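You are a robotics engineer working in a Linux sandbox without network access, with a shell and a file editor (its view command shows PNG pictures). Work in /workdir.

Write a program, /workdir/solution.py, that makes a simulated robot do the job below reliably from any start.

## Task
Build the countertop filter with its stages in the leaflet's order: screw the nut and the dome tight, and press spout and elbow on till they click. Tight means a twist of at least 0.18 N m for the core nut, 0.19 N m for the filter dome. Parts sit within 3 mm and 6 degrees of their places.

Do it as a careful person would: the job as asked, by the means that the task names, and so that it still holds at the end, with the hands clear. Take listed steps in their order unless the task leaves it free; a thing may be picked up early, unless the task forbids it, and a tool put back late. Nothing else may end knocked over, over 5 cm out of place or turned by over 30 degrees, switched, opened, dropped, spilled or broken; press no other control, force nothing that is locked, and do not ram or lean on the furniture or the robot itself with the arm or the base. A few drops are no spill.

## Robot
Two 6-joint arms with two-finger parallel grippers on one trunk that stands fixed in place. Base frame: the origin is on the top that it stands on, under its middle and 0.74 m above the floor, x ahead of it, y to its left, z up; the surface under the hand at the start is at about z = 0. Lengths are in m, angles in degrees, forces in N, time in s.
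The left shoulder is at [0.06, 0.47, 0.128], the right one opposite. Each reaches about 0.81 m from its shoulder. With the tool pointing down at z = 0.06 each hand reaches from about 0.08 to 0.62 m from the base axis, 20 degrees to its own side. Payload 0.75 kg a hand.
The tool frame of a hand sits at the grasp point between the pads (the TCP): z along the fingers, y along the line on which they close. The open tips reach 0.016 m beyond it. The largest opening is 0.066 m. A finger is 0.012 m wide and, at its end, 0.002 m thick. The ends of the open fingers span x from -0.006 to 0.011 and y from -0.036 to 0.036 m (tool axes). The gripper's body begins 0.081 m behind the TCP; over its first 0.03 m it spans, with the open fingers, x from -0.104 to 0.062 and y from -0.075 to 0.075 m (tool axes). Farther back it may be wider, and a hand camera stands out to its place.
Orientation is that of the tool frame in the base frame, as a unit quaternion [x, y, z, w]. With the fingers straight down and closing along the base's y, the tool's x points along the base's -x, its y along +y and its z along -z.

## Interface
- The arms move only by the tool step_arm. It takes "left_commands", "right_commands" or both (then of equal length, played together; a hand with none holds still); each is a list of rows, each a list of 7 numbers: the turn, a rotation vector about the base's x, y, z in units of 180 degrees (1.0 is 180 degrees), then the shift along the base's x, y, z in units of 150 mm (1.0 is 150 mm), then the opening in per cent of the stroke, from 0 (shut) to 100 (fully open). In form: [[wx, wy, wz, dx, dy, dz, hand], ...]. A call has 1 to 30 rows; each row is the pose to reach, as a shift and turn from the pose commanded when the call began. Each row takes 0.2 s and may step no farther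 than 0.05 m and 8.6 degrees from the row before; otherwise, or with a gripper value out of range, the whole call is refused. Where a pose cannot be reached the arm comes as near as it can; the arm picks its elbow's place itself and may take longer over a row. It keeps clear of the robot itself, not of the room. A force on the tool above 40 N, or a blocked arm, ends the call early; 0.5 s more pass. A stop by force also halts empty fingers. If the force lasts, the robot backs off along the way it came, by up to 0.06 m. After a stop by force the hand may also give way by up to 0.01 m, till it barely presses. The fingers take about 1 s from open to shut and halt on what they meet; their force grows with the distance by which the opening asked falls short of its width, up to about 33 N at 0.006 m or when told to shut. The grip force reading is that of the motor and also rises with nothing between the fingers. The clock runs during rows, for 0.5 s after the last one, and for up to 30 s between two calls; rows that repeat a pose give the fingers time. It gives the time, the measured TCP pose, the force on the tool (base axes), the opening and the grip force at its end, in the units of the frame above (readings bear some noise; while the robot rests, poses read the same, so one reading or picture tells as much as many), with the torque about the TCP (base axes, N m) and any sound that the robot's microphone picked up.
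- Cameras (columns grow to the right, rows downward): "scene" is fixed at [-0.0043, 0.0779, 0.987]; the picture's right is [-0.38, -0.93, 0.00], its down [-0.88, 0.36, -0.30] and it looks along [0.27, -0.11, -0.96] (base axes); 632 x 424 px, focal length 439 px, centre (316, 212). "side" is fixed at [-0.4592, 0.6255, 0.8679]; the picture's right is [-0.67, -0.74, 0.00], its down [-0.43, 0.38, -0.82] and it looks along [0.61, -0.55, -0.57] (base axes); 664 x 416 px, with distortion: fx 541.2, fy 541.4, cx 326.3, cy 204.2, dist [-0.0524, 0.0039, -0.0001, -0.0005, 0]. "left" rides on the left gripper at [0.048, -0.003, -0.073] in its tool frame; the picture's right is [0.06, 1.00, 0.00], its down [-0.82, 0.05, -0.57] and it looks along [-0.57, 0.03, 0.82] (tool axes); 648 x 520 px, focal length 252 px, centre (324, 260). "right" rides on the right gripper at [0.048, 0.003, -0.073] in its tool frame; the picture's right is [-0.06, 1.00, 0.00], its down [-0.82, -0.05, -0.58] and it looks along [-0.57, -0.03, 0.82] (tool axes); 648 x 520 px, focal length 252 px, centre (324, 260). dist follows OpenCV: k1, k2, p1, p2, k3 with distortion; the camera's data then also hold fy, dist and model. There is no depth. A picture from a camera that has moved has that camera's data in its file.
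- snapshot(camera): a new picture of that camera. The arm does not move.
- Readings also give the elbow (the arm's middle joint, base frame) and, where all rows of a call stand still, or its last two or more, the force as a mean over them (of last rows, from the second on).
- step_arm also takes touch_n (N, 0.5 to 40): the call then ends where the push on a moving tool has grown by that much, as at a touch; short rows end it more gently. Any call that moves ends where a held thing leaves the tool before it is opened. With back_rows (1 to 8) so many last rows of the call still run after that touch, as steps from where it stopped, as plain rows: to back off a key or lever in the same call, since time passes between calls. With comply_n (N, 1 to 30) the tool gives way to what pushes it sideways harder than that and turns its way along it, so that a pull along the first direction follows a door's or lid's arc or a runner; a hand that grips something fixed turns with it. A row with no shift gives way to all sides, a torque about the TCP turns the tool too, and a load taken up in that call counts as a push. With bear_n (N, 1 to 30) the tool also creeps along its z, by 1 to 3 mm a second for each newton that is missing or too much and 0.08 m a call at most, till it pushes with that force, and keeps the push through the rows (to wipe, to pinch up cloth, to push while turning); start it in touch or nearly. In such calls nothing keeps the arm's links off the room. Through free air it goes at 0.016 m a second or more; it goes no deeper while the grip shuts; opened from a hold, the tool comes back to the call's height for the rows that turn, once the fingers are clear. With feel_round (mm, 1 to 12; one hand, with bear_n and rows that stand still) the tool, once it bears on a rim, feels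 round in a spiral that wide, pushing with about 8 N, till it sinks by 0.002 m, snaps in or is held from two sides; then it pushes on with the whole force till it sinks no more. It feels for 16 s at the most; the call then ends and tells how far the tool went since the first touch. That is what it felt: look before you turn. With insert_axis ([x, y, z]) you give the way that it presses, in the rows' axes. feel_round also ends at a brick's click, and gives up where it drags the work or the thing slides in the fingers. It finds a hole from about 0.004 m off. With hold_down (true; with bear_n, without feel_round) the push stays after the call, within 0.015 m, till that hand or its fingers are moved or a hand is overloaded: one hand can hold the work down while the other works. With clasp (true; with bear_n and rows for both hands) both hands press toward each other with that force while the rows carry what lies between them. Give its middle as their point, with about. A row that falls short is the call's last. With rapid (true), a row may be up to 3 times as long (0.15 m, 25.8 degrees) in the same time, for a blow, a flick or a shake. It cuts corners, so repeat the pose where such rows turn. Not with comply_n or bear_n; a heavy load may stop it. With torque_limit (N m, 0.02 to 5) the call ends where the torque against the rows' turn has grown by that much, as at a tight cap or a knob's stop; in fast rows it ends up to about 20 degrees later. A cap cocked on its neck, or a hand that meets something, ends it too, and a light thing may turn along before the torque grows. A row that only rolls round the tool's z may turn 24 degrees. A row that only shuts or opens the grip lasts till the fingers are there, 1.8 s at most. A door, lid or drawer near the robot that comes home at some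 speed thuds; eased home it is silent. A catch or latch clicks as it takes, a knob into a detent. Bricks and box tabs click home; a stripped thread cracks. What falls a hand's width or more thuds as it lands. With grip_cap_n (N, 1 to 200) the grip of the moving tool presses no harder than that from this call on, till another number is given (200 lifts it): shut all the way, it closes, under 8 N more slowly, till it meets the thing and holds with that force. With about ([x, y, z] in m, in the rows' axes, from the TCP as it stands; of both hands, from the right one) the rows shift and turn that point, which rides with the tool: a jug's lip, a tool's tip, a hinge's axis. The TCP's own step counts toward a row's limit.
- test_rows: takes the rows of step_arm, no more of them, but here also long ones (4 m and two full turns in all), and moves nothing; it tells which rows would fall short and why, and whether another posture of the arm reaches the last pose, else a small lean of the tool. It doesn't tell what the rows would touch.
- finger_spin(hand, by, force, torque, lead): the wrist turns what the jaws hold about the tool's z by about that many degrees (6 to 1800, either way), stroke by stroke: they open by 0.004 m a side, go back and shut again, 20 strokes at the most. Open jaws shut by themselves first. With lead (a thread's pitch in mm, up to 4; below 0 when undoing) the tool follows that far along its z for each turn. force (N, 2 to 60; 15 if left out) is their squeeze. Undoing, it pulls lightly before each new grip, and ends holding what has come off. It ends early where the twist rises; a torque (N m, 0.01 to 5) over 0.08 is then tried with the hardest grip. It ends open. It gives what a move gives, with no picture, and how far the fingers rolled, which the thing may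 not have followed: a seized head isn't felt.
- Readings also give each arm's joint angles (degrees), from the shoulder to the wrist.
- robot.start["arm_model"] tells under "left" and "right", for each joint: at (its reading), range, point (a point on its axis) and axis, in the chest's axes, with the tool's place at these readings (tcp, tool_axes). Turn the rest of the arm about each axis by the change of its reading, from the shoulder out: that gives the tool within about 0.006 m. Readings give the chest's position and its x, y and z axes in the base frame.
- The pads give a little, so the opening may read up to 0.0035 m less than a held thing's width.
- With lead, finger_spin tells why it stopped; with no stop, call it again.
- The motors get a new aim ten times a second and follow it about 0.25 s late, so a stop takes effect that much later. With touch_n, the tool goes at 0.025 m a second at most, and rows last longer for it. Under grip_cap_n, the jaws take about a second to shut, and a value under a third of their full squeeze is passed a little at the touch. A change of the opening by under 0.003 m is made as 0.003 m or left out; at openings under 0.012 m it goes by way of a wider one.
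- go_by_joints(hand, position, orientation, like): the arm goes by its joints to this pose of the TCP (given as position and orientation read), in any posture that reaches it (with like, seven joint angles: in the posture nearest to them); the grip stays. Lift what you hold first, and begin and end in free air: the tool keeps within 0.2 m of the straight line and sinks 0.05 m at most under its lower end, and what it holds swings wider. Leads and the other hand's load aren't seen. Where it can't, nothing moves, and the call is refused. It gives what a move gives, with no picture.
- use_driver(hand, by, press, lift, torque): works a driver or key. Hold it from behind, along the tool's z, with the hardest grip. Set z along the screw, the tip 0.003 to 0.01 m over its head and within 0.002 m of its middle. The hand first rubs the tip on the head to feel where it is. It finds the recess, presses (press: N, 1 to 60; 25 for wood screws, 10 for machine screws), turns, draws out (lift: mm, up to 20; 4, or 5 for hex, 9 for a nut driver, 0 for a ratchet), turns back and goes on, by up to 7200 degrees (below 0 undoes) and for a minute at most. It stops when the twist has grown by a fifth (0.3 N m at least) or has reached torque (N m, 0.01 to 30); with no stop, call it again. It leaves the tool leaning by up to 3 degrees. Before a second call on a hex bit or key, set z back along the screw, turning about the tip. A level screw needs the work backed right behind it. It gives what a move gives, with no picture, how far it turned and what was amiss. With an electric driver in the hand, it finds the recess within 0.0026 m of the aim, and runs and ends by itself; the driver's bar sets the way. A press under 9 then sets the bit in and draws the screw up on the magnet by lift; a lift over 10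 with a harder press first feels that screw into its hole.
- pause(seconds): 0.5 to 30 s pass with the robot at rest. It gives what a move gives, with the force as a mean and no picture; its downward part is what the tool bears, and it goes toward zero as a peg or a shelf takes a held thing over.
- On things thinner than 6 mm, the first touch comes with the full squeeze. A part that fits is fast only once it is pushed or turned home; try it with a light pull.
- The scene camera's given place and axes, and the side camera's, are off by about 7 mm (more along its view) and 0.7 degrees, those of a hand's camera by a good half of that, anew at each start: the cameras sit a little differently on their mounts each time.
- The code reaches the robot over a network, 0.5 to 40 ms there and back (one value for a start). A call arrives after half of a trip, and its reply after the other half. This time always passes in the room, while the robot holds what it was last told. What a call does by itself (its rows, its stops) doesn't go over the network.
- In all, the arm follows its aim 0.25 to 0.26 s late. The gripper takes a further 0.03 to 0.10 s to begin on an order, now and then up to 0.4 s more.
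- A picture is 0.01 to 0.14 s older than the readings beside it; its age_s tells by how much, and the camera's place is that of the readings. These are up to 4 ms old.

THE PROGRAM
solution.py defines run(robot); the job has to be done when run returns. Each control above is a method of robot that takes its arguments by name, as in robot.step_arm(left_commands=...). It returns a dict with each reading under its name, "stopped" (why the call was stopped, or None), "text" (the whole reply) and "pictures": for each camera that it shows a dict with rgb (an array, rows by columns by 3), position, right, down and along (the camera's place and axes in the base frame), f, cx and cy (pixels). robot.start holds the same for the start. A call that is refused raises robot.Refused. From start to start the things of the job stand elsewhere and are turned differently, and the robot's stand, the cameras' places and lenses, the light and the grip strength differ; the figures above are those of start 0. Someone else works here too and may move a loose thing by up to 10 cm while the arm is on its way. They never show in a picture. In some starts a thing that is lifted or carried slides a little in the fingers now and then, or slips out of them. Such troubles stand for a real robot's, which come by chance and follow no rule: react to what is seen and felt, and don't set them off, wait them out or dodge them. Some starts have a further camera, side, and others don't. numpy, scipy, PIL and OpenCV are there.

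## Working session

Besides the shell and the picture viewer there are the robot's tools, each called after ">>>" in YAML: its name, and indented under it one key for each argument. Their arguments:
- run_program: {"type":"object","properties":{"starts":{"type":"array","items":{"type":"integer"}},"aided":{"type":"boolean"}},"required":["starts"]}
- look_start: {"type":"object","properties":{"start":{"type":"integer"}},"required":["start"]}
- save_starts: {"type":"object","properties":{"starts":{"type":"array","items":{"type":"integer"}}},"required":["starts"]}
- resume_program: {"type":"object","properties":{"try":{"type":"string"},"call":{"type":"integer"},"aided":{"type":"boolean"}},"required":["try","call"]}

Start 0 reads:
t: 0.0
left_position: [0.3061, 0.1774, 0.2466]
left_orientation: [0.002, 1.0, 0.009, -0.007]
left_force: [0.0, -0.1, 0.1]
left_ft_torque: [-0.01, 0.0, -0.03]
left_opening: 0.0659
left_gripper_force: 0.0
left_joint angles: [49.9, 5.5, 0.0, 79.7, 0.0, 96.1, 49.7]
left_elbow: [0.117, 0.4031, 0.421]
right_position: [0.3437, -0.0732, 0.245]
right_orientation: [-0.004, 1.0, -0.01, -0.008]
right_force: [0.5, 0.3, 0.3]
right_ft_torque: [0.04, -0.04, 0.0]
right_opening: 0.0659
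right_gripper_force: 0.0
right_joint angles: [54.4, 31.3, 0.0, 40.9, 0.1, 109.2, 53.9]
right_elbow: [0.18, -0.3021, 0.3531]
chest position: [-0.0001, 0.0001, 0.1281]
chest axes: [[1.0, 0.0, 0.0], [0.0, 1.0, 0.0], [0.0, 0.0, 1.0]]
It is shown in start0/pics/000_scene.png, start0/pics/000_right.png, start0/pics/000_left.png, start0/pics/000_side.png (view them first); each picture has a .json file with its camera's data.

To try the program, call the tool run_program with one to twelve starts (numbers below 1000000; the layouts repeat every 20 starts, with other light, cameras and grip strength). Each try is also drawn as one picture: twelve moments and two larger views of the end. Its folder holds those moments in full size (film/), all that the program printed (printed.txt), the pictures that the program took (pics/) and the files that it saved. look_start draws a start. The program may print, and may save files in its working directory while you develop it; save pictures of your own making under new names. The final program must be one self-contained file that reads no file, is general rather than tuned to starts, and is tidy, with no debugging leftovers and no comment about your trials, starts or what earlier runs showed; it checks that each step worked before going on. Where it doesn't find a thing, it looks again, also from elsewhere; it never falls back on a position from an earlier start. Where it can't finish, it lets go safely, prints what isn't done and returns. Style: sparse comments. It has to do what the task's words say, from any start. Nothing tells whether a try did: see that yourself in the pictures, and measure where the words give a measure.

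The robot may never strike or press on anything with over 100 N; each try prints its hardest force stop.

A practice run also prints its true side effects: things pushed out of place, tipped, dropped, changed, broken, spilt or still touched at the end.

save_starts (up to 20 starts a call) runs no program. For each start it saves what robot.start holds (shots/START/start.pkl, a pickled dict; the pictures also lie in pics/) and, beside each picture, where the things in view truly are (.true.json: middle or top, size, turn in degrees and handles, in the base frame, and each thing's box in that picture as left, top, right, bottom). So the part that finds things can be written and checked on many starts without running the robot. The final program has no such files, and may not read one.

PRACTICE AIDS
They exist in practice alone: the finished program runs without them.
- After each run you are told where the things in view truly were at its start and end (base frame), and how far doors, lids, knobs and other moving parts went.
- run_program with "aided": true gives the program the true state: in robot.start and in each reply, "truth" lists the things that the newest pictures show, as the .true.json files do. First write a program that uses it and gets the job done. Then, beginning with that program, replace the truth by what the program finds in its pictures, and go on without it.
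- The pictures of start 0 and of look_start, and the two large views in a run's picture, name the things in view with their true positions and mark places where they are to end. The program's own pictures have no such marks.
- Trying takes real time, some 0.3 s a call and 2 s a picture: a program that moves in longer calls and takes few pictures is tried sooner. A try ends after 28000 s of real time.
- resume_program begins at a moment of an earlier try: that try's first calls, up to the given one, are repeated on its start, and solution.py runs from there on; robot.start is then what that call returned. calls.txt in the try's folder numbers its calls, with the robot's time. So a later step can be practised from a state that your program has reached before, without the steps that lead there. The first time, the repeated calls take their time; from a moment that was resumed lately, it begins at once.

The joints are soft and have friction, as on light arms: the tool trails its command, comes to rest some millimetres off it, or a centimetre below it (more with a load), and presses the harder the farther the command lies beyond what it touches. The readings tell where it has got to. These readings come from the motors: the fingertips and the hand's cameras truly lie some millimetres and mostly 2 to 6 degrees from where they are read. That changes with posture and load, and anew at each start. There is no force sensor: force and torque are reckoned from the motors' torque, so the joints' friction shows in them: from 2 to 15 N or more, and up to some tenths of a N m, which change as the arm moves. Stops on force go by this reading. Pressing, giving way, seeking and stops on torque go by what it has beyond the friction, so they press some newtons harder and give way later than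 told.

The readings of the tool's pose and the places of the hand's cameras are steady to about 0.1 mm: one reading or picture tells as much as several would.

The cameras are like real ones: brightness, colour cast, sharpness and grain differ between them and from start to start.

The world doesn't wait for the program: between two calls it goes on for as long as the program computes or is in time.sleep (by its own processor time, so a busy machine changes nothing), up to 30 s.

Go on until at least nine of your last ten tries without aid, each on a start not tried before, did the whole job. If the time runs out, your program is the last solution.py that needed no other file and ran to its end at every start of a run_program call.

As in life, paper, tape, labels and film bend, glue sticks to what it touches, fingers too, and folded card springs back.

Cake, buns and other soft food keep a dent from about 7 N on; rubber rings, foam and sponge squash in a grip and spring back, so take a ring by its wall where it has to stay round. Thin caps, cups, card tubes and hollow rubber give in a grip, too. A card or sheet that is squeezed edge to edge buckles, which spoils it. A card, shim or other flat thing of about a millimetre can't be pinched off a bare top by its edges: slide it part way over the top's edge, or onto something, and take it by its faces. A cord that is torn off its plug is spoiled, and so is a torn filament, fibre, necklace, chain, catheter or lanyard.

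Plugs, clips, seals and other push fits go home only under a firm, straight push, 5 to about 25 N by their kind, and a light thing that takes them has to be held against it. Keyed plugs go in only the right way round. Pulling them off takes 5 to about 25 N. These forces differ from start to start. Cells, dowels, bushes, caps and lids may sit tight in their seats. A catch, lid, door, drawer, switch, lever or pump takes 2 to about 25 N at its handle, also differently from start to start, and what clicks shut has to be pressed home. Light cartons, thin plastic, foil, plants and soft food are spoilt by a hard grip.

```bash
cd /workdir; ls -laR . | head -50; cat start0/pics/*.json; nproc; free -g; python3 -c "import cv2, scipy, numpy; print(cv2.__version__, scipy.__version__, numpy.__version__)"; python3 --version; pip list 2>/dev/null
```

```text
.:
total 16
drwxr-xr-x  4 agent agent 4096 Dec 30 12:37 .
drwxr-xr-x 22 root  root  4096 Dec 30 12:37 ..
drwxr-xr-x  2 agent agent 4096 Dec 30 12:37 pics
drwxr-xr-x  3 agent agent 4096 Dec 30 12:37 start0

./pics:
total 8
drwxr-xr-x 2 agent agent 4096 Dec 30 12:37 .
drwxr-xr-x 4 agent agent 4096 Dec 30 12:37 ..

./start0:
total 12
drwxr-xr-x 3 agent agent 4096 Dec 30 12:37 .
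drwxr-xr-x 4 agent agent 4096 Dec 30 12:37 ..
drwxr-xr-x 2 agent agent 4096 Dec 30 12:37 pics

./start0/pics:
total 1808
drwxr-xr-x 2 agent agent   4096 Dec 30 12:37 .
drwxr-xr-x 3 agent agent   4096 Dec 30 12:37 ..
-rw-r--r-- 1 agent agent    197 Jan  1  1970 000_left.json
-rw-r--r-- 1 agent agent 477251 Jan  1  1970 000_left.png
-rw-r--r-- 1 agent agent    199 Jan  1  1970 000_right.json
-rw-r--r-- 1 agent agent 502869 Jan  1  1970 000_right.png
-rw-r--r-- 1 agent agent    199 Jan  1  1970 000_scene.json
-rw-r--r-- 1 agent agent 477524 Jan  1  1970 000_scene.png
-rw-r--r-- 1 agent agent    278 Jan  1  1970 000_side.json
-rw-r--r-- 1 agent agent 360674 Jan  1  1970 000_side.png
{"position": [0.2596, 0.1731, 0.3198], "right": [-0.0564, 0.9982, 0.0178], "down": [0.826, 0.0367, 0.5626], "along": [0.5609, 0.0465, -0.8266], "f": 252.4, "cx": 324.0, "cy": 260.0, "age_s": 0.034}{"position": [0.297, -0.0698, 0.3182], "right": [0.0514, 0.9985, -0.0201], "down": [0.8267, -0.0312, 0.5619], "along": [0.5604, -0.0455, -0.827], "f": 252.4, "cx": 324.0, "cy": 260.0, "age_s": 0.021}{"position": [-0.0043, 0.0779, 0.987], "right": [-0.3781, -0.9258, 0.0], "down": [-0.8845, 0.3612, -0.2953], "along": [0.2733, -0.1116, -0.9554], "f": 439.3, "cx": 316.0, "cy": 212.0, "age_s": 0.018}{"position": [-0.4592, 0.6255, 0.8679], "right": [-0.67, -0.7423, 0.0], "down": [-0.4251, 0.3837, -0.8198], "along": [0.6086, -0.5493, -0.5726], "f": 541.2, "cx": 326.3, "cy": 204.2, "fy": 541.4, "dist": [-0.0524, 0.0039, -0.0001, -0.0005, 0], "model": "radial", "age_s": 0.042}2
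               total        used        free      shared  buff/cache   available
Mem:               3           0           3           0           0           3
Swap:              0           0           0
4.12.0 1.16.1 2.3.5
Python 3.13.15
```

View /workdir/start0/pics/000_scene.png

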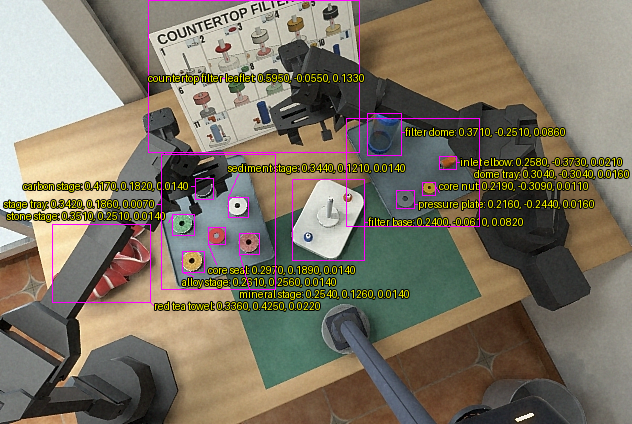

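View /workdir/start0/pics/000_side.png

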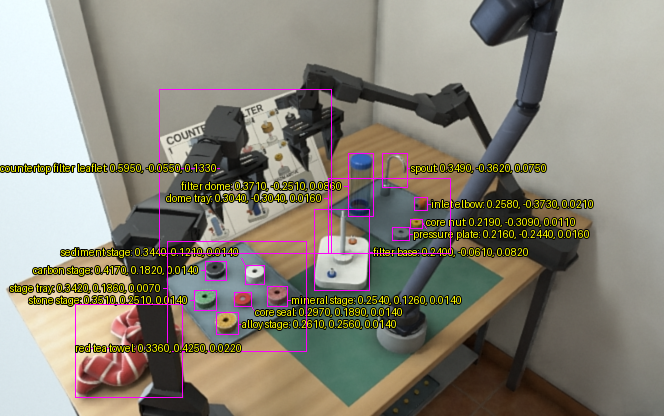

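View /workdir/start0/pics/000_left.png

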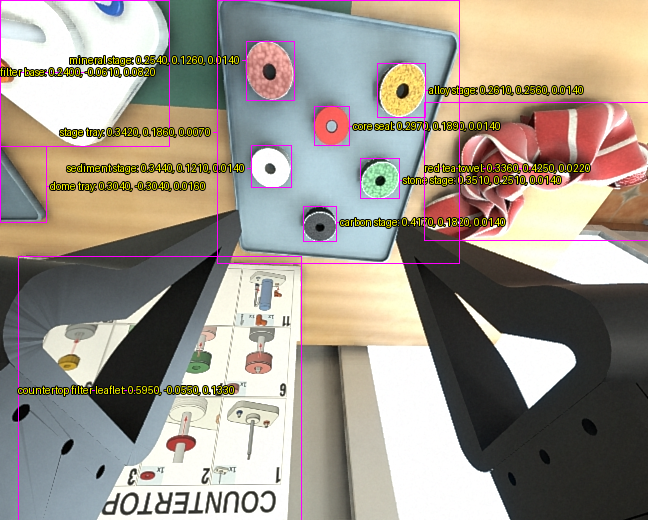

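View /workdir/start0/pics/000_right.png

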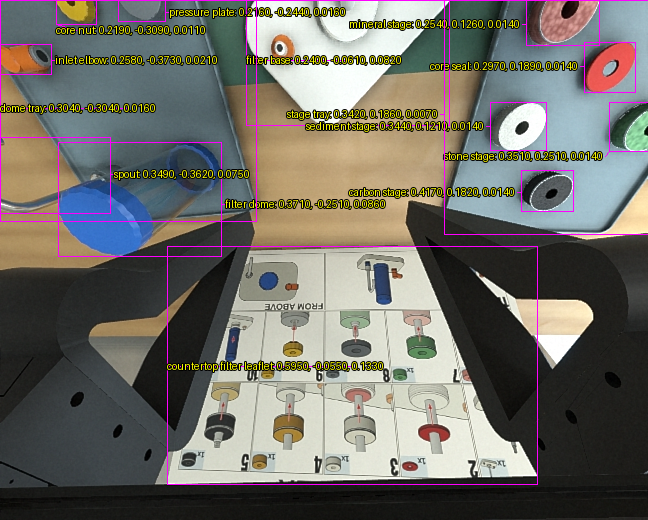

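>>> save_starts:
  starts: [0,1,2,3,4,5,6,7,8,9,10,11,12,13,14,15,16,17,18,19]

```text
shots/0: start.pkl, pics/000_scene.true.json, pics/000_right.true.json, pics/000_left.true.json, pics/000_side.true.json
shots/1: start.pkl, pics/000_scene.true.json, pics/000_right.true.json, pics/000_left.true.json, pics/000_side.true.json
shots/2: start.pkl, pics/000_scene.true.json, pics/000_right.true.json, pics/000_left.true.json, pics/000_side.true.json
shots/3: start.pkl, pics/000_scene.true.json, pics/000_right.true.json, pics/000_left.true.json, pics/000_side.true.json
shots/4: start.pkl, pics/000_scene.true.json, pics/000_right.true.json, pics/000_left.true.json, pics/000_side.true.json
shots/5: start.pkl, pics/000_scene.true.json, pics/000_right.true.json, pics/000_left.true.json, pics/000_side.true.json
shots/6: start.pkl, pics/000_scene.true.json, pics/000_right.true.json, pics/000_left.true.json, pics/000_side.true.json
shots/7: start.pkl, pics/000_scene.true.json, pics/000_right.true.json, pics/000_left.true.json, pics/000_side.true.json
shots/8: start.pkl, pics/000_scene.true.json, pics/000_right.true.json, pics/000_left.true.json, pics/000_side.true.json
shots/9: start.pkl, pics/000_scene.true.json, pics/000_right.true.json, pics/000_left.true.json, pics/000_side.true.json
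shots/10: start.pkl, pics/000_scene.true.json, pics/000_right.true.json, pics/000_left.true.json, pics/000_side.true.json
shots/11: start.pkl, pics/000_scene.true.json, pics/000_right.true.json, pics/000_left.true.json, pics/000_side.true.json
shots/12: start.pkl, pics/000_scene.true.json, pics/000_right.true.json, pics/000_left.true.json, pics/000_side.true.json
shots/13: start.pkl, pics/000_scene.true.json, pics/000_right.true.json, pics/000_left.true.json, pics/000_side.true.json
shots/14: start.pkl, pics/000_scene.true.json, pics/000_right.true.json, pics/000_left.true.json, pics/000_side.true.json
shots/15: start.pkl, pics/000_scene.true.json, pics/000_right.true.json, pics/000_left.true.json, pics/000_side.true.json
shots/16: start.pkl, pics/000_scene.true.json, pics/000_right.true.json, pics/000_left.true.json, pics/000_side.true.json
shots/17: start.pkl, pics/000_scene.true.json, pics/000_right.true.json, pics/000_left.true.json, pics/000_side.true.json
shots/18: start.pkl, pics/000_scene.true.json, pics/000_right.true.json, pics/000_left.true.json, pics/000_side.true.json
shots/19: start.pkl, pics/000_scene.true.json, pics/000_right.true.json, pics/000_left.true.json, pics/000_side.true.json
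```

```bash
cd /workdir; ls shots/0 shots/0/pics; cat shots/0/pics/000_side.true.json; echo; python3 -c "
import pickle
s=pickle.load(open('shots/0/start.pkl','rb'))
for k,v in s.items():
    if k=='pictures':
        for c,p in v.items(): print(c,{a:(b if a!='rgb' else b.shape) for a,b in p.items()})
    else: print(k,':',v)
"; ls shots/*/pics/*side.png
```

```text
shots/0:
pics
start.pkl

shots/0/pics:
000_left.json
000_left.png
000_left.true.json
000_right.json
000_right.png
000_right.true.json
000_scene.json
000_scene.png
000_scene.true.json
000_side.json
000_side.png
000_side.true.json
{"time_s": 0.0, "things": [{"name": "filter base", "centre": [0.24, -0.061, 0.082], "size": [0.17, 0.12, 0.164], "yaw": 132.0, "tilt": 0, "foot_top_z": [0.0, 0.164], "box": [314, 209, 369, 290]}, {"name": "core seal", "centre": [0.297, 0.189, 0.014], "size": [0.038, 0.038, 0.004], "yaw": 87.0, "tilt": 0, "foot_top_z": [0.012, 0.016], "box": [234, 292, 251, 306]}, {"name": "sediment stage", "centre": [0.344, 0.121, 0.014], "size": [0.044, 0.044, 0.02], "yaw": 87.0, "tilt": 0, "foot_top_z": [0.004, 0.024], "box": [245, 265, 264, 284]}, {"name": "alloy stage", "centre": [0.261, 0.256, 0.014], "size": [0.044, 0.044, 0.02], "yaw": 87.0, "tilt": 0, "foot_top_z": [0.004, 0.024], "box": [216, 312, 238, 334]}, {"name": "carbon stage", "centre": [0.417, 0.182, 0.014], "size": [0.044, 0.044, 0.02], "yaw": 87.0, "tilt": 0, "foot_top_z": [0.004, 0.024], "box": [205, 261, 226, 280]}, {"name": "mineral stage", "centre": [0.254, 0.126, 0.014], "size": [0.044, 0.044, 0.02], "yaw": 87.0, "tilt": 0, "foot_top_z": [0.004, 0.024], "box": [267, 286, 287, 306]}, {"name": "stone stage", "centre": [0.351, 0.251, 0.014], "size": [0.044, 0.044, 0.02], "yaw": 87.0, "tilt": 0, "foot_top_z": [0.004, 0.024], "box":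 [194, 290, 216, 310]}, {"name": "pressure plate", "centre": [0.216, -0.244, 0.016], "size": [0.042, 0.042, 0.008], "yaw": 93.0, "tilt": 0, "foot_top_z": [0.012, 0.02], "box": [392, 227, 409, 240]}, {"name": "core nut", "centre": [0.219, -0.309, 0.011], "size": [0.029, 0.029, 0.014], "yaw": -87.0, "tilt": 0, "foot_top_z": [0.004, 0.018], "box": [410, 219, 422, 228]}, {"name": "filter dome", "centre": [0.371, -0.251, 0.086], "size": [0.059, 0.059, 0.163], "yaw": -87.0, "tilt": 0, "foot_top_z": [0.004, 0.167], "box": [348, 153, 373, 216]}, {"name": "spout", "centre": [0.349, -0.362, 0.075], "size": [0.02, 0.071, 0.144], "yaw": -87.0, "tilt": 2, "foot_top_z": [0.002, 0.149], "box": [382, 153, 407, 187]}, {"name": "inlet elbow", "centre": [0.258, -0.373, 0.021], "size": [0.038, 0.02, 0.034], "yaw": -87.0, "tilt": 0, "foot_top_z": [0.004, 0.038], "box": [414, 197, 427, 210]}, {"name": "stage tray", "centre": [0.342, 0.186, 0.007], "size": [0.225, 0.27, 0.014], "yaw": -93.0, "tilt": 0, "foot_top_z": [0.0, 0.015], "box": [167, 241, 306, 351]}, {"name": "countertop filter leaflet", "centre": [0.595, -0.055, 0.133], "size": [0.42, 0.193, 0.265], "yaw": -90.0, "tilt": 0, "foot_top_z": [0.0, 0.265], "box": [159, 89, 331, 253]}, {"name": "dome tray", "centre": [0.304, -0.304, 0.016], "size": [0.225, 0.27, 0.032], "yaw": -87.0, "tilt": 0, "foot_top_z": [0.0, 0.032], "box": [328, 178, 450, 253]}, {"name": "red tea towel", "centre": [0.336, 0.425, 0.022], "corners": [[0.264, 0.495, 0.022], [0.298, 0.34, 0.028], [0.431, 0.338, 0.044], [0.308, 0.563, 0.005]], "top_z": 0.068, "own_corners": [[0.377, 0.407, 0.001], [0.431, 0.338, 0.044], [0.276, 0.401, 0.001], [0.337, 0.542, 0.001]], "lies_open": 0.21, "box": [75, 304, 182, 397]}]}
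stopped : None
text : t: 0.0
left_position: [0.3061, 0.1774, 0.2466]
left_orientation: [0.002, 1.0, 0.009, -0.007]
left_force: [0.0, -0.1, 0.1]
left_ft_torque: [-0.01, 0.0, -0.03]
left_opening: 0.0659
left_gripper_force: 0.0
left_joint angles: [49.9, 5.5, 0.0, 79.7, 0.0, 96.1, 49.7]
left_elbow: [0.117, 0.4031, 0.421]
right_position: [0.3437, -0.0732, 0.245]
right_orientation: [-0.004, 1.0, -0.01, -0.008]
right_force: [0.5, 0.3, 0.3]
right_ft_torque: [0.04, -0.04, 0.0]
right_opening: 0.0659
right_gripper_force: 0.0
right_joint angles: [54.4, 31.3, 0.0, 40.9, 0.1, 109.2, 53.9]
right_elbow: [0.18, -0.3021, 0.3531]
chest position: [-0.0001, 0.0001, 0.1281]
chest axes: [[1.0, 0.0, 0.0], [0.0, 1.0, 0.0], [0.0, 0.0, 1.0]]
t : 0.0
left_position : [0.3061, 0.1774, 0.2466]
left_orientation : [0.002, 1.0, 0.009, -0.007]
left_force : [0.0, -0.1, 0.1]
left_ft_torque : [-0.01, 0.0, -0.03]
left_opening : 0.0659
left_gripper_force : 0.0
left_joint angles : [49.9, 5.5, 0.0, 79.7, 0.0, 96.1, 49.7]
left_elbow : [0.117, 0.4031, 0.421]
right_position : [0.3437, -0.0732, 0.245]
right_orientation : [-0.004, 1.0, -0.01, -0.008]
right_force : [0.5, 0.3, 0.3]
right_ft_torque : [0.04, -0.04, 0.0]
right_opening : 0.0659
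right_gripper_force : 0.0
right_joint angles : [54.4, 31.3, 0.0, 40.9, 0.1, 109.2, 53.9]
right_elbow : [0.18, -0.3021, 0.3531]
chest position : [-0.0001, 0.0001, 0.1281]
chest axes : [[1.0, 0.0, 0.0], [0.0, 1.0, 0.0], [0.0, 0.0, 1.0]]
scene {'position': array([-0.0043,  0.0779,  0.987 ]), 'right': array([-0.3781, -0.9258,  0.    ]), 'down': array([-0.8845,  0.3612, -0.2953]), 'along': array([ 0.2733, -0.1116, -0.9554]), 'f': 439.3, 'cx': 316.0, 'cy': 212.0, 'age_s': 0.018, 'rgb': (424, 632, 3)}
right {'position': array([ 0.297 , -0.0698,  0.3182]), 'right': array([ 0.0514,  0.9985, -0.0201]), 'down': array([ 0.8267, -0.0312,  0.5619]), 'along': array([ 0.5604, -0.0455, -0.827 ]), 'f': 252.4, 'cx': 324.0, 'cy': 260.0, 'age_s': 0.021, 'rgb': (520, 648, 3)}
left {'position': array([0.2596, 0.1731, 0.3198]), 'right': array([-0.0564,  0.9982,  0.0178]), 'down': array([0.826 , 0.0367, 0.5626]), 'along': array([ 0.5609,  0.0465, -0.8266]), 'f': 252.4, 'cx': 324.0, 'cy': 260.0, 'age_s': 0.034, 'rgb': (520, 648, 3)}
side {'position': array([-0.4592,  0.6255,  0.8679]), 'right': array([-0.67  , -0.7423,  0.    ]), 'down': array([-0.4251,  0.3837, -0.8198]), 'along': array([ 0.6086, -0.5493, -0.5726]), 'f': 541.2, 'cx': 326.3, 'cy': 204.2, 'fy': 541.4, 'dist': array([-0.0524,  0.0039, -0.0001, -0.0005,  0.    ]), 'model': 'radial', 'age_s': 0.042, 'rgb': (416, 664, 3)}
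arm_model : {'left': {'at': [49.91, 5.46, 0.01, 79.73, 0.03, 96.11, 49.7], 'range': [[-175.0, 175.0], [-104.0, 70.0], [0.0, 0.0], [2.0, 178.0], [-175.0, 175.0], [-105.0, 126.0], [-175.0, 175.0]], 'point': [[0.06, 0.47, -0.048], [0.06, 0.47, 0.0], [0.06, 0.47, 0.0], [0.1166, 0.4028, 0.293], [0.2449, 0.2503, 0.3098], [0.3091, 0.1741, 0.3182], [0.3075, 0.1759, 0.2134]], 'axis': [[0.0, 0.0, -1.0], [0.7651, 0.644, 0.0], [0.0, 0.0, 0.0], [0.7651, 0.644, 0.0], [-0.6417, 0.7624, -0.0838], [0.7651, 0.6439, -0.0005], [0.0151, -0.0171, 0.9997]], 'slides': [False, False, False, False, False, False, False], 'tcp': [0.3061, 0.1775, 0.1185], 'tool_axes': [[-0.9999, 0.0029, 0.0143], [0.0032, 0.9999, 0.017], [-0.0143, 0.0171, -0.9998]]}, 'right': {'at': [54.4, 31.34, 0.0, 40.9, 0.11, 109.17, 53.91], 'range': [[-175.0, 175.0], [-104.0, 70.0], [0.0, 0.0], [2.0, 178.0], [-175.0, 175.0], [-105.0, 126.0], [-175.0, 175.0]], 'point': [[0.06, -0.47, -0.048], [0.06, -0.47, 0.0], [0.06, -0.47, 0.0], [0.1804, -0.3018, 0.2253], [0.2913, -0.1469, 0.2863], [0.3468, -0.0694, 0.3168], [0.3451, -0.0714, 0.212]], 'axis': [[0.0, 0.0, 1.0], [-0.8131, 0.5821, 0.0], [0.0, 0.0, 0.0], [-0.8131, 0.5821, 0.0], [0.5544, 0.7744, 0.3049], [-0.8134, 0.5816, 0.0018], [-0.0159, -0.019, -0.9997]], 'slides': [False, False, False, False, False, False, False], 'tcp': [0.3437, -0.0733, 0.1171], 'tool_axes': [[-0.9999, -0.0082, 0.0153], [-0.0085, 0.9998, -0.0189], [-0.0151, -0.019, -0.9997]]}}
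shots/0/pics/000_side.png
shots/1/pics/000_side.png
shots/10/pics/000_side.png
shots/11/pics/000_side.png
shots/12/pics/000_side.png
shots/13/pics/000_side.png
shots/14/pics/000_side.png
shots/15/pics/000_side.png
shots/16/pics/000_side.png
shots/17/pics/000_side.png
shots/18/pics/000_side.png
shots/19/pics/000_side.png
shots/2/pics/000_side.png
shots/3/pics/000_side.png
shots/4/pics/000_side.png
shots/5/pics/000_side.png
shots/6/pics/000_side.png
shots/7/pics/000_side.png
shots/8/pics/000_side.png
shots/9/pics/000_side.png
```

```bash
cd /workdir; mkdir -p tools v; cat > tools/mont.py <<'E'
import sys, cv2, numpy as np
def mont(files, out, cols=2, scale=1.0, rot=False):
    ims=[cv2.imread(f) for f in files]
    if rot: ims=[i[::-1,::-1].copy() for i in ims]
    ims=[cv2.resize(i,None,fx=scale,fy=scale,interpolation=cv2.INTER_CUBIC if scale>1 else cv2.INTER_AREA) for i in ims]
    h=max(i.shape[0] for i in ims); w=max(i.shape[1] for i in ims)
    rows=(len(ims)+cols-1)//cols
    M=np.zeros((rows*h,cols*w,3),np.uint8)
    for k,i in enumerate(ims):
        cv2.putText(i,files[k][-24:],(3,12),0,0.4,(0,255,255),1)
        M[k//cols*h:k//cols*h+i.shape[0],k%cols*w:k%cols*w+i.shape[1]]=i
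    cv2.imwrite(out,M)
if __name__=='__main__':
    mont(sys.argv[4:],sys.argv[1],int(sys.argv[2]),float(sys.argv[3]))
E
python3 tools/mont.py v/a.png 3 1 shots/{0,1,2,3,4,5,6,7,8}/pics/000_scene.png
python3 tools/mont.py v/b.png 3 1 shots/{9,10,11,12,13,14,15,16,17}/pics/000_scene.png
python3 - <<'E'
import json,glob
for s in range(20):
    T={}
    for f in glob.glob(f'shots/{s}/pics/*.true.json'):
        for t in json.load(open(f))['things']: T[t['name']]=t
    print(s, len(T))
    for n in ['filter base','stage tray','dome tray','countertop filter leaflet','filter dome','spout','inlet elbow','core nut','pressure plate', 'core seal']:
        t=T.get(n)
        if t: print('   ',n[:14],t['centre'],t['size'],t['yaw'],t['tilt'])
    print('   ',[ (n,t['centre'][:2]) for n,t in T.items() if 'stage' in n and 'tray' not in n])
    print('   ',[n for n in T if not any(k in n for k in ['stage','filter','dome','spout','elbow','core','plate'])])
    if s>=4: break
E
```

```text
0 16
    filter base [0.24, -0.061, 0.082] [0.17, 0.12, 0.164] 132.0 0
    stage tray [0.342, 0.186, 0.007] [0.225, 0.27, 0.014] -93.0 0
    dome tray [0.304, -0.304, 0.016] [0.225, 0.27, 0.032] -87.0 0
    countertop fil [0.595, -0.055, 0.133] [0.42, 0.193, 0.265] -90.0 0
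    filter dome [0.371, -0.251, 0.086] [0.059, 0.059, 0.163] -87.0 0
    spout [0.349, -0.362, 0.075] [0.02, 0.071, 0.144] -87.0 2
    inlet elbow [0.258, -0.373, 0.021] [0.038, 0.02, 0.034] -87.0 0
    core nut [0.219, -0.309, 0.011] [0.029, 0.029, 0.014] -87.0 0
    pressure plate [0.216, -0.244, 0.016] [0.042, 0.042, 0.008] 93.0 0
    core seal [0.297, 0.189, 0.014] [0.038, 0.038, 0.004] 87.0 0
    [('sediment stage', [0.344, 0.121]), ('alloy stage', [0.261, 0.256]), ('carbon stage', [0.417, 0.182]), ('mineral stage', [0.254, 0.126]), ('stone stage', [0.351, 0.251])]
    ['red tea towel']
1 16
    filter base [0.337, -0.115, 0.082] [0.17, 0.12, 0.164] -154.0 0
    stage tray [0.33, 0.145, 0.007] [0.225, 0.27, 0.014] -90.0 0
    dome tray [0.32, -0.357, 0.016] [0.225, 0.27, 0.032] -85.0 0
    countertop fil [0.587, -0.102, 0.133] [0.42, 0.193, 0.265] -91.0 0
    filter dome [0.385, -0.3, 0.086] [0.059, 0.059, 0.163] -85.0 0
    spout [0.368, -0.413, 0.075] [0.02, 0.071, 0.144] -84.0 2
    inlet elbow [0.277, -0.427, 0.021] [0.038, 0.02, 0.034] -85.0 0
    core nut [0.236, -0.365, 0.011] [0.029, 0.029, 0.014] -85.0 0
    pressure plate [0.23, -0.3, 0.016] [0.042, 0.042, 0.008] 95.0 0
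    core seal [0.285, 0.145, 0.014] [0.038, 0.038, 0.004] 90.0 0
    [('sediment stage', [0.335, 0.08]), ('alloy stage', [0.245, 0.21]), ('carbon stage', [0.405, 0.145]), ('mineral stage', [0.245, 0.08]), ('stone stage', [0.335, 0.21])]
    ['red tea towel']
2 16
    filter base [0.182, -0.033, 0.082] [0.17, 0.12, 0.164] -22.0 0
    stage tray [0.28, 0.245, 0.007] [0.225, 0.27, 0.014] -90.0 0
    dome tray [0.28, -0.255, 0.016] [0.225, 0.27, 0.032] -90.0 0
    countertop fil [0.546, 0.043, 0.133] [0.42, 0.193, 0.265] -90.0 0
    filter dome [0.35, -0.205, 0.086] [0.059, 0.059, 0.163] -90.0 0
    spout [0.322, -0.315, 0.075] [0.02, 0.071, 0.144] -90.0 2
    inlet elbow [0.23, -0.321, 0.021] [0.038, 0.02, 0.034] -90.0 0
    core nut [0.195, -0.255, 0.011] [0.029, 0.029, 0.014] -90.0 0
    pressure plate [0.195, -0.19, 0.016] [0.042, 0.042, 0.008] 90.0 0
    core seal [0.235, 0.245, 0.014] [0.038, 0.038, 0.004] 90.0 0
    [('sediment stage', [0.285, 0.18]), ('alloy stage', [0.195, 0.31]), ('carbon stage', [0.355, 0.245]), ('mineral stage', [0.195, 0.18]), ('stone stage', [0.285, 0.31])]
    ['red tea towel']
3 16
    filter base [0.214, 0.047, 0.082] [0.17, 0.12, 0.164] -37.0 0
    stage tray [0.28, 0.295, 0.007] [0.225, 0.27, 0.014] -90.0 0
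    dome tray [0.265, -0.21, 0.016] [0.225, 0.27, 0.032] -91.0 0
    countertop fil [0.54, 0.104, 0.133] [0.42, 0.193, 0.265] -89.0 0
    filter dome [0.336, -0.161, 0.086] [0.059, 0.059, 0.163] -91.0 0
    spout [0.306, -0.271, 0.075] [0.02, 0.071, 0.144] -91.0 2
    inlet elbow [0.214, -0.275, 0.021] [0.038, 0.02, 0.034] -91.0 0
    core nut [0.18, -0.209, 0.011] [0.029, 0.029, 0.014] -91.0 0
    pressure plate [0.182, -0.144, 0.016] [0.042, 0.042, 0.008] 89.0 0
    core seal [0.235, 0.295, 0.014] [0.038, 0.038, 0.004] 90.0 0
    [('sediment stage', [0.285, 0.23]), ('alloy stage', [0.195, 0.36]), ('carbon stage', [0.355, 0.295]), ('mineral stage', [0.195, 0.23]), ('stone stage', [0.285, 0.36])]
    ['red tea towel']
4 16
    filter base [0.355, -0.042, 0.082] [0.17, 0.12, 0.164] 96.0 0
    stage tray [0.343, 0.195, 0.007] [0.225, 0.27, 0.014] -91.0 0
    dome tray [0.312, -0.314, 0.016] [0.225, 0.27, 0.032] -97.0 0
    countertop fil [0.595, -0.055, 0.133] [0.42, 0.193, 0.265] -90.0 0
    filter dome [0.388, -0.273, 0.086] [0.059, 0.059, 0.163] -97.0 0
    spout [0.347, -0.379, 0.075] [0.02, 0.071, 0.144] -97.0 2
    inlet elbow [0.255, -0.374, 0.021] [0.038, 0.02, 0.034] -97.0 0
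    core nut [0.228, -0.304, 0.011] [0.029, 0.029, 0.014] -97.0 0
    pressure plate [0.236, -0.239, 0.016] [0.042, 0.042, 0.008] 83.0 0
    core seal [0.298, 0.195, 0.014] [0.038, 0.038, 0.004] 89.0 0
    [('sediment stage', [0.347, 0.13]), ('alloy stage', [0.259, 0.261]), ('carbon stage', [0.418, 0.194]), ('mineral stage', [0.257, 0.131]), ('stone stage', [0.349, 0.26])]
    ['red tea towel']
```

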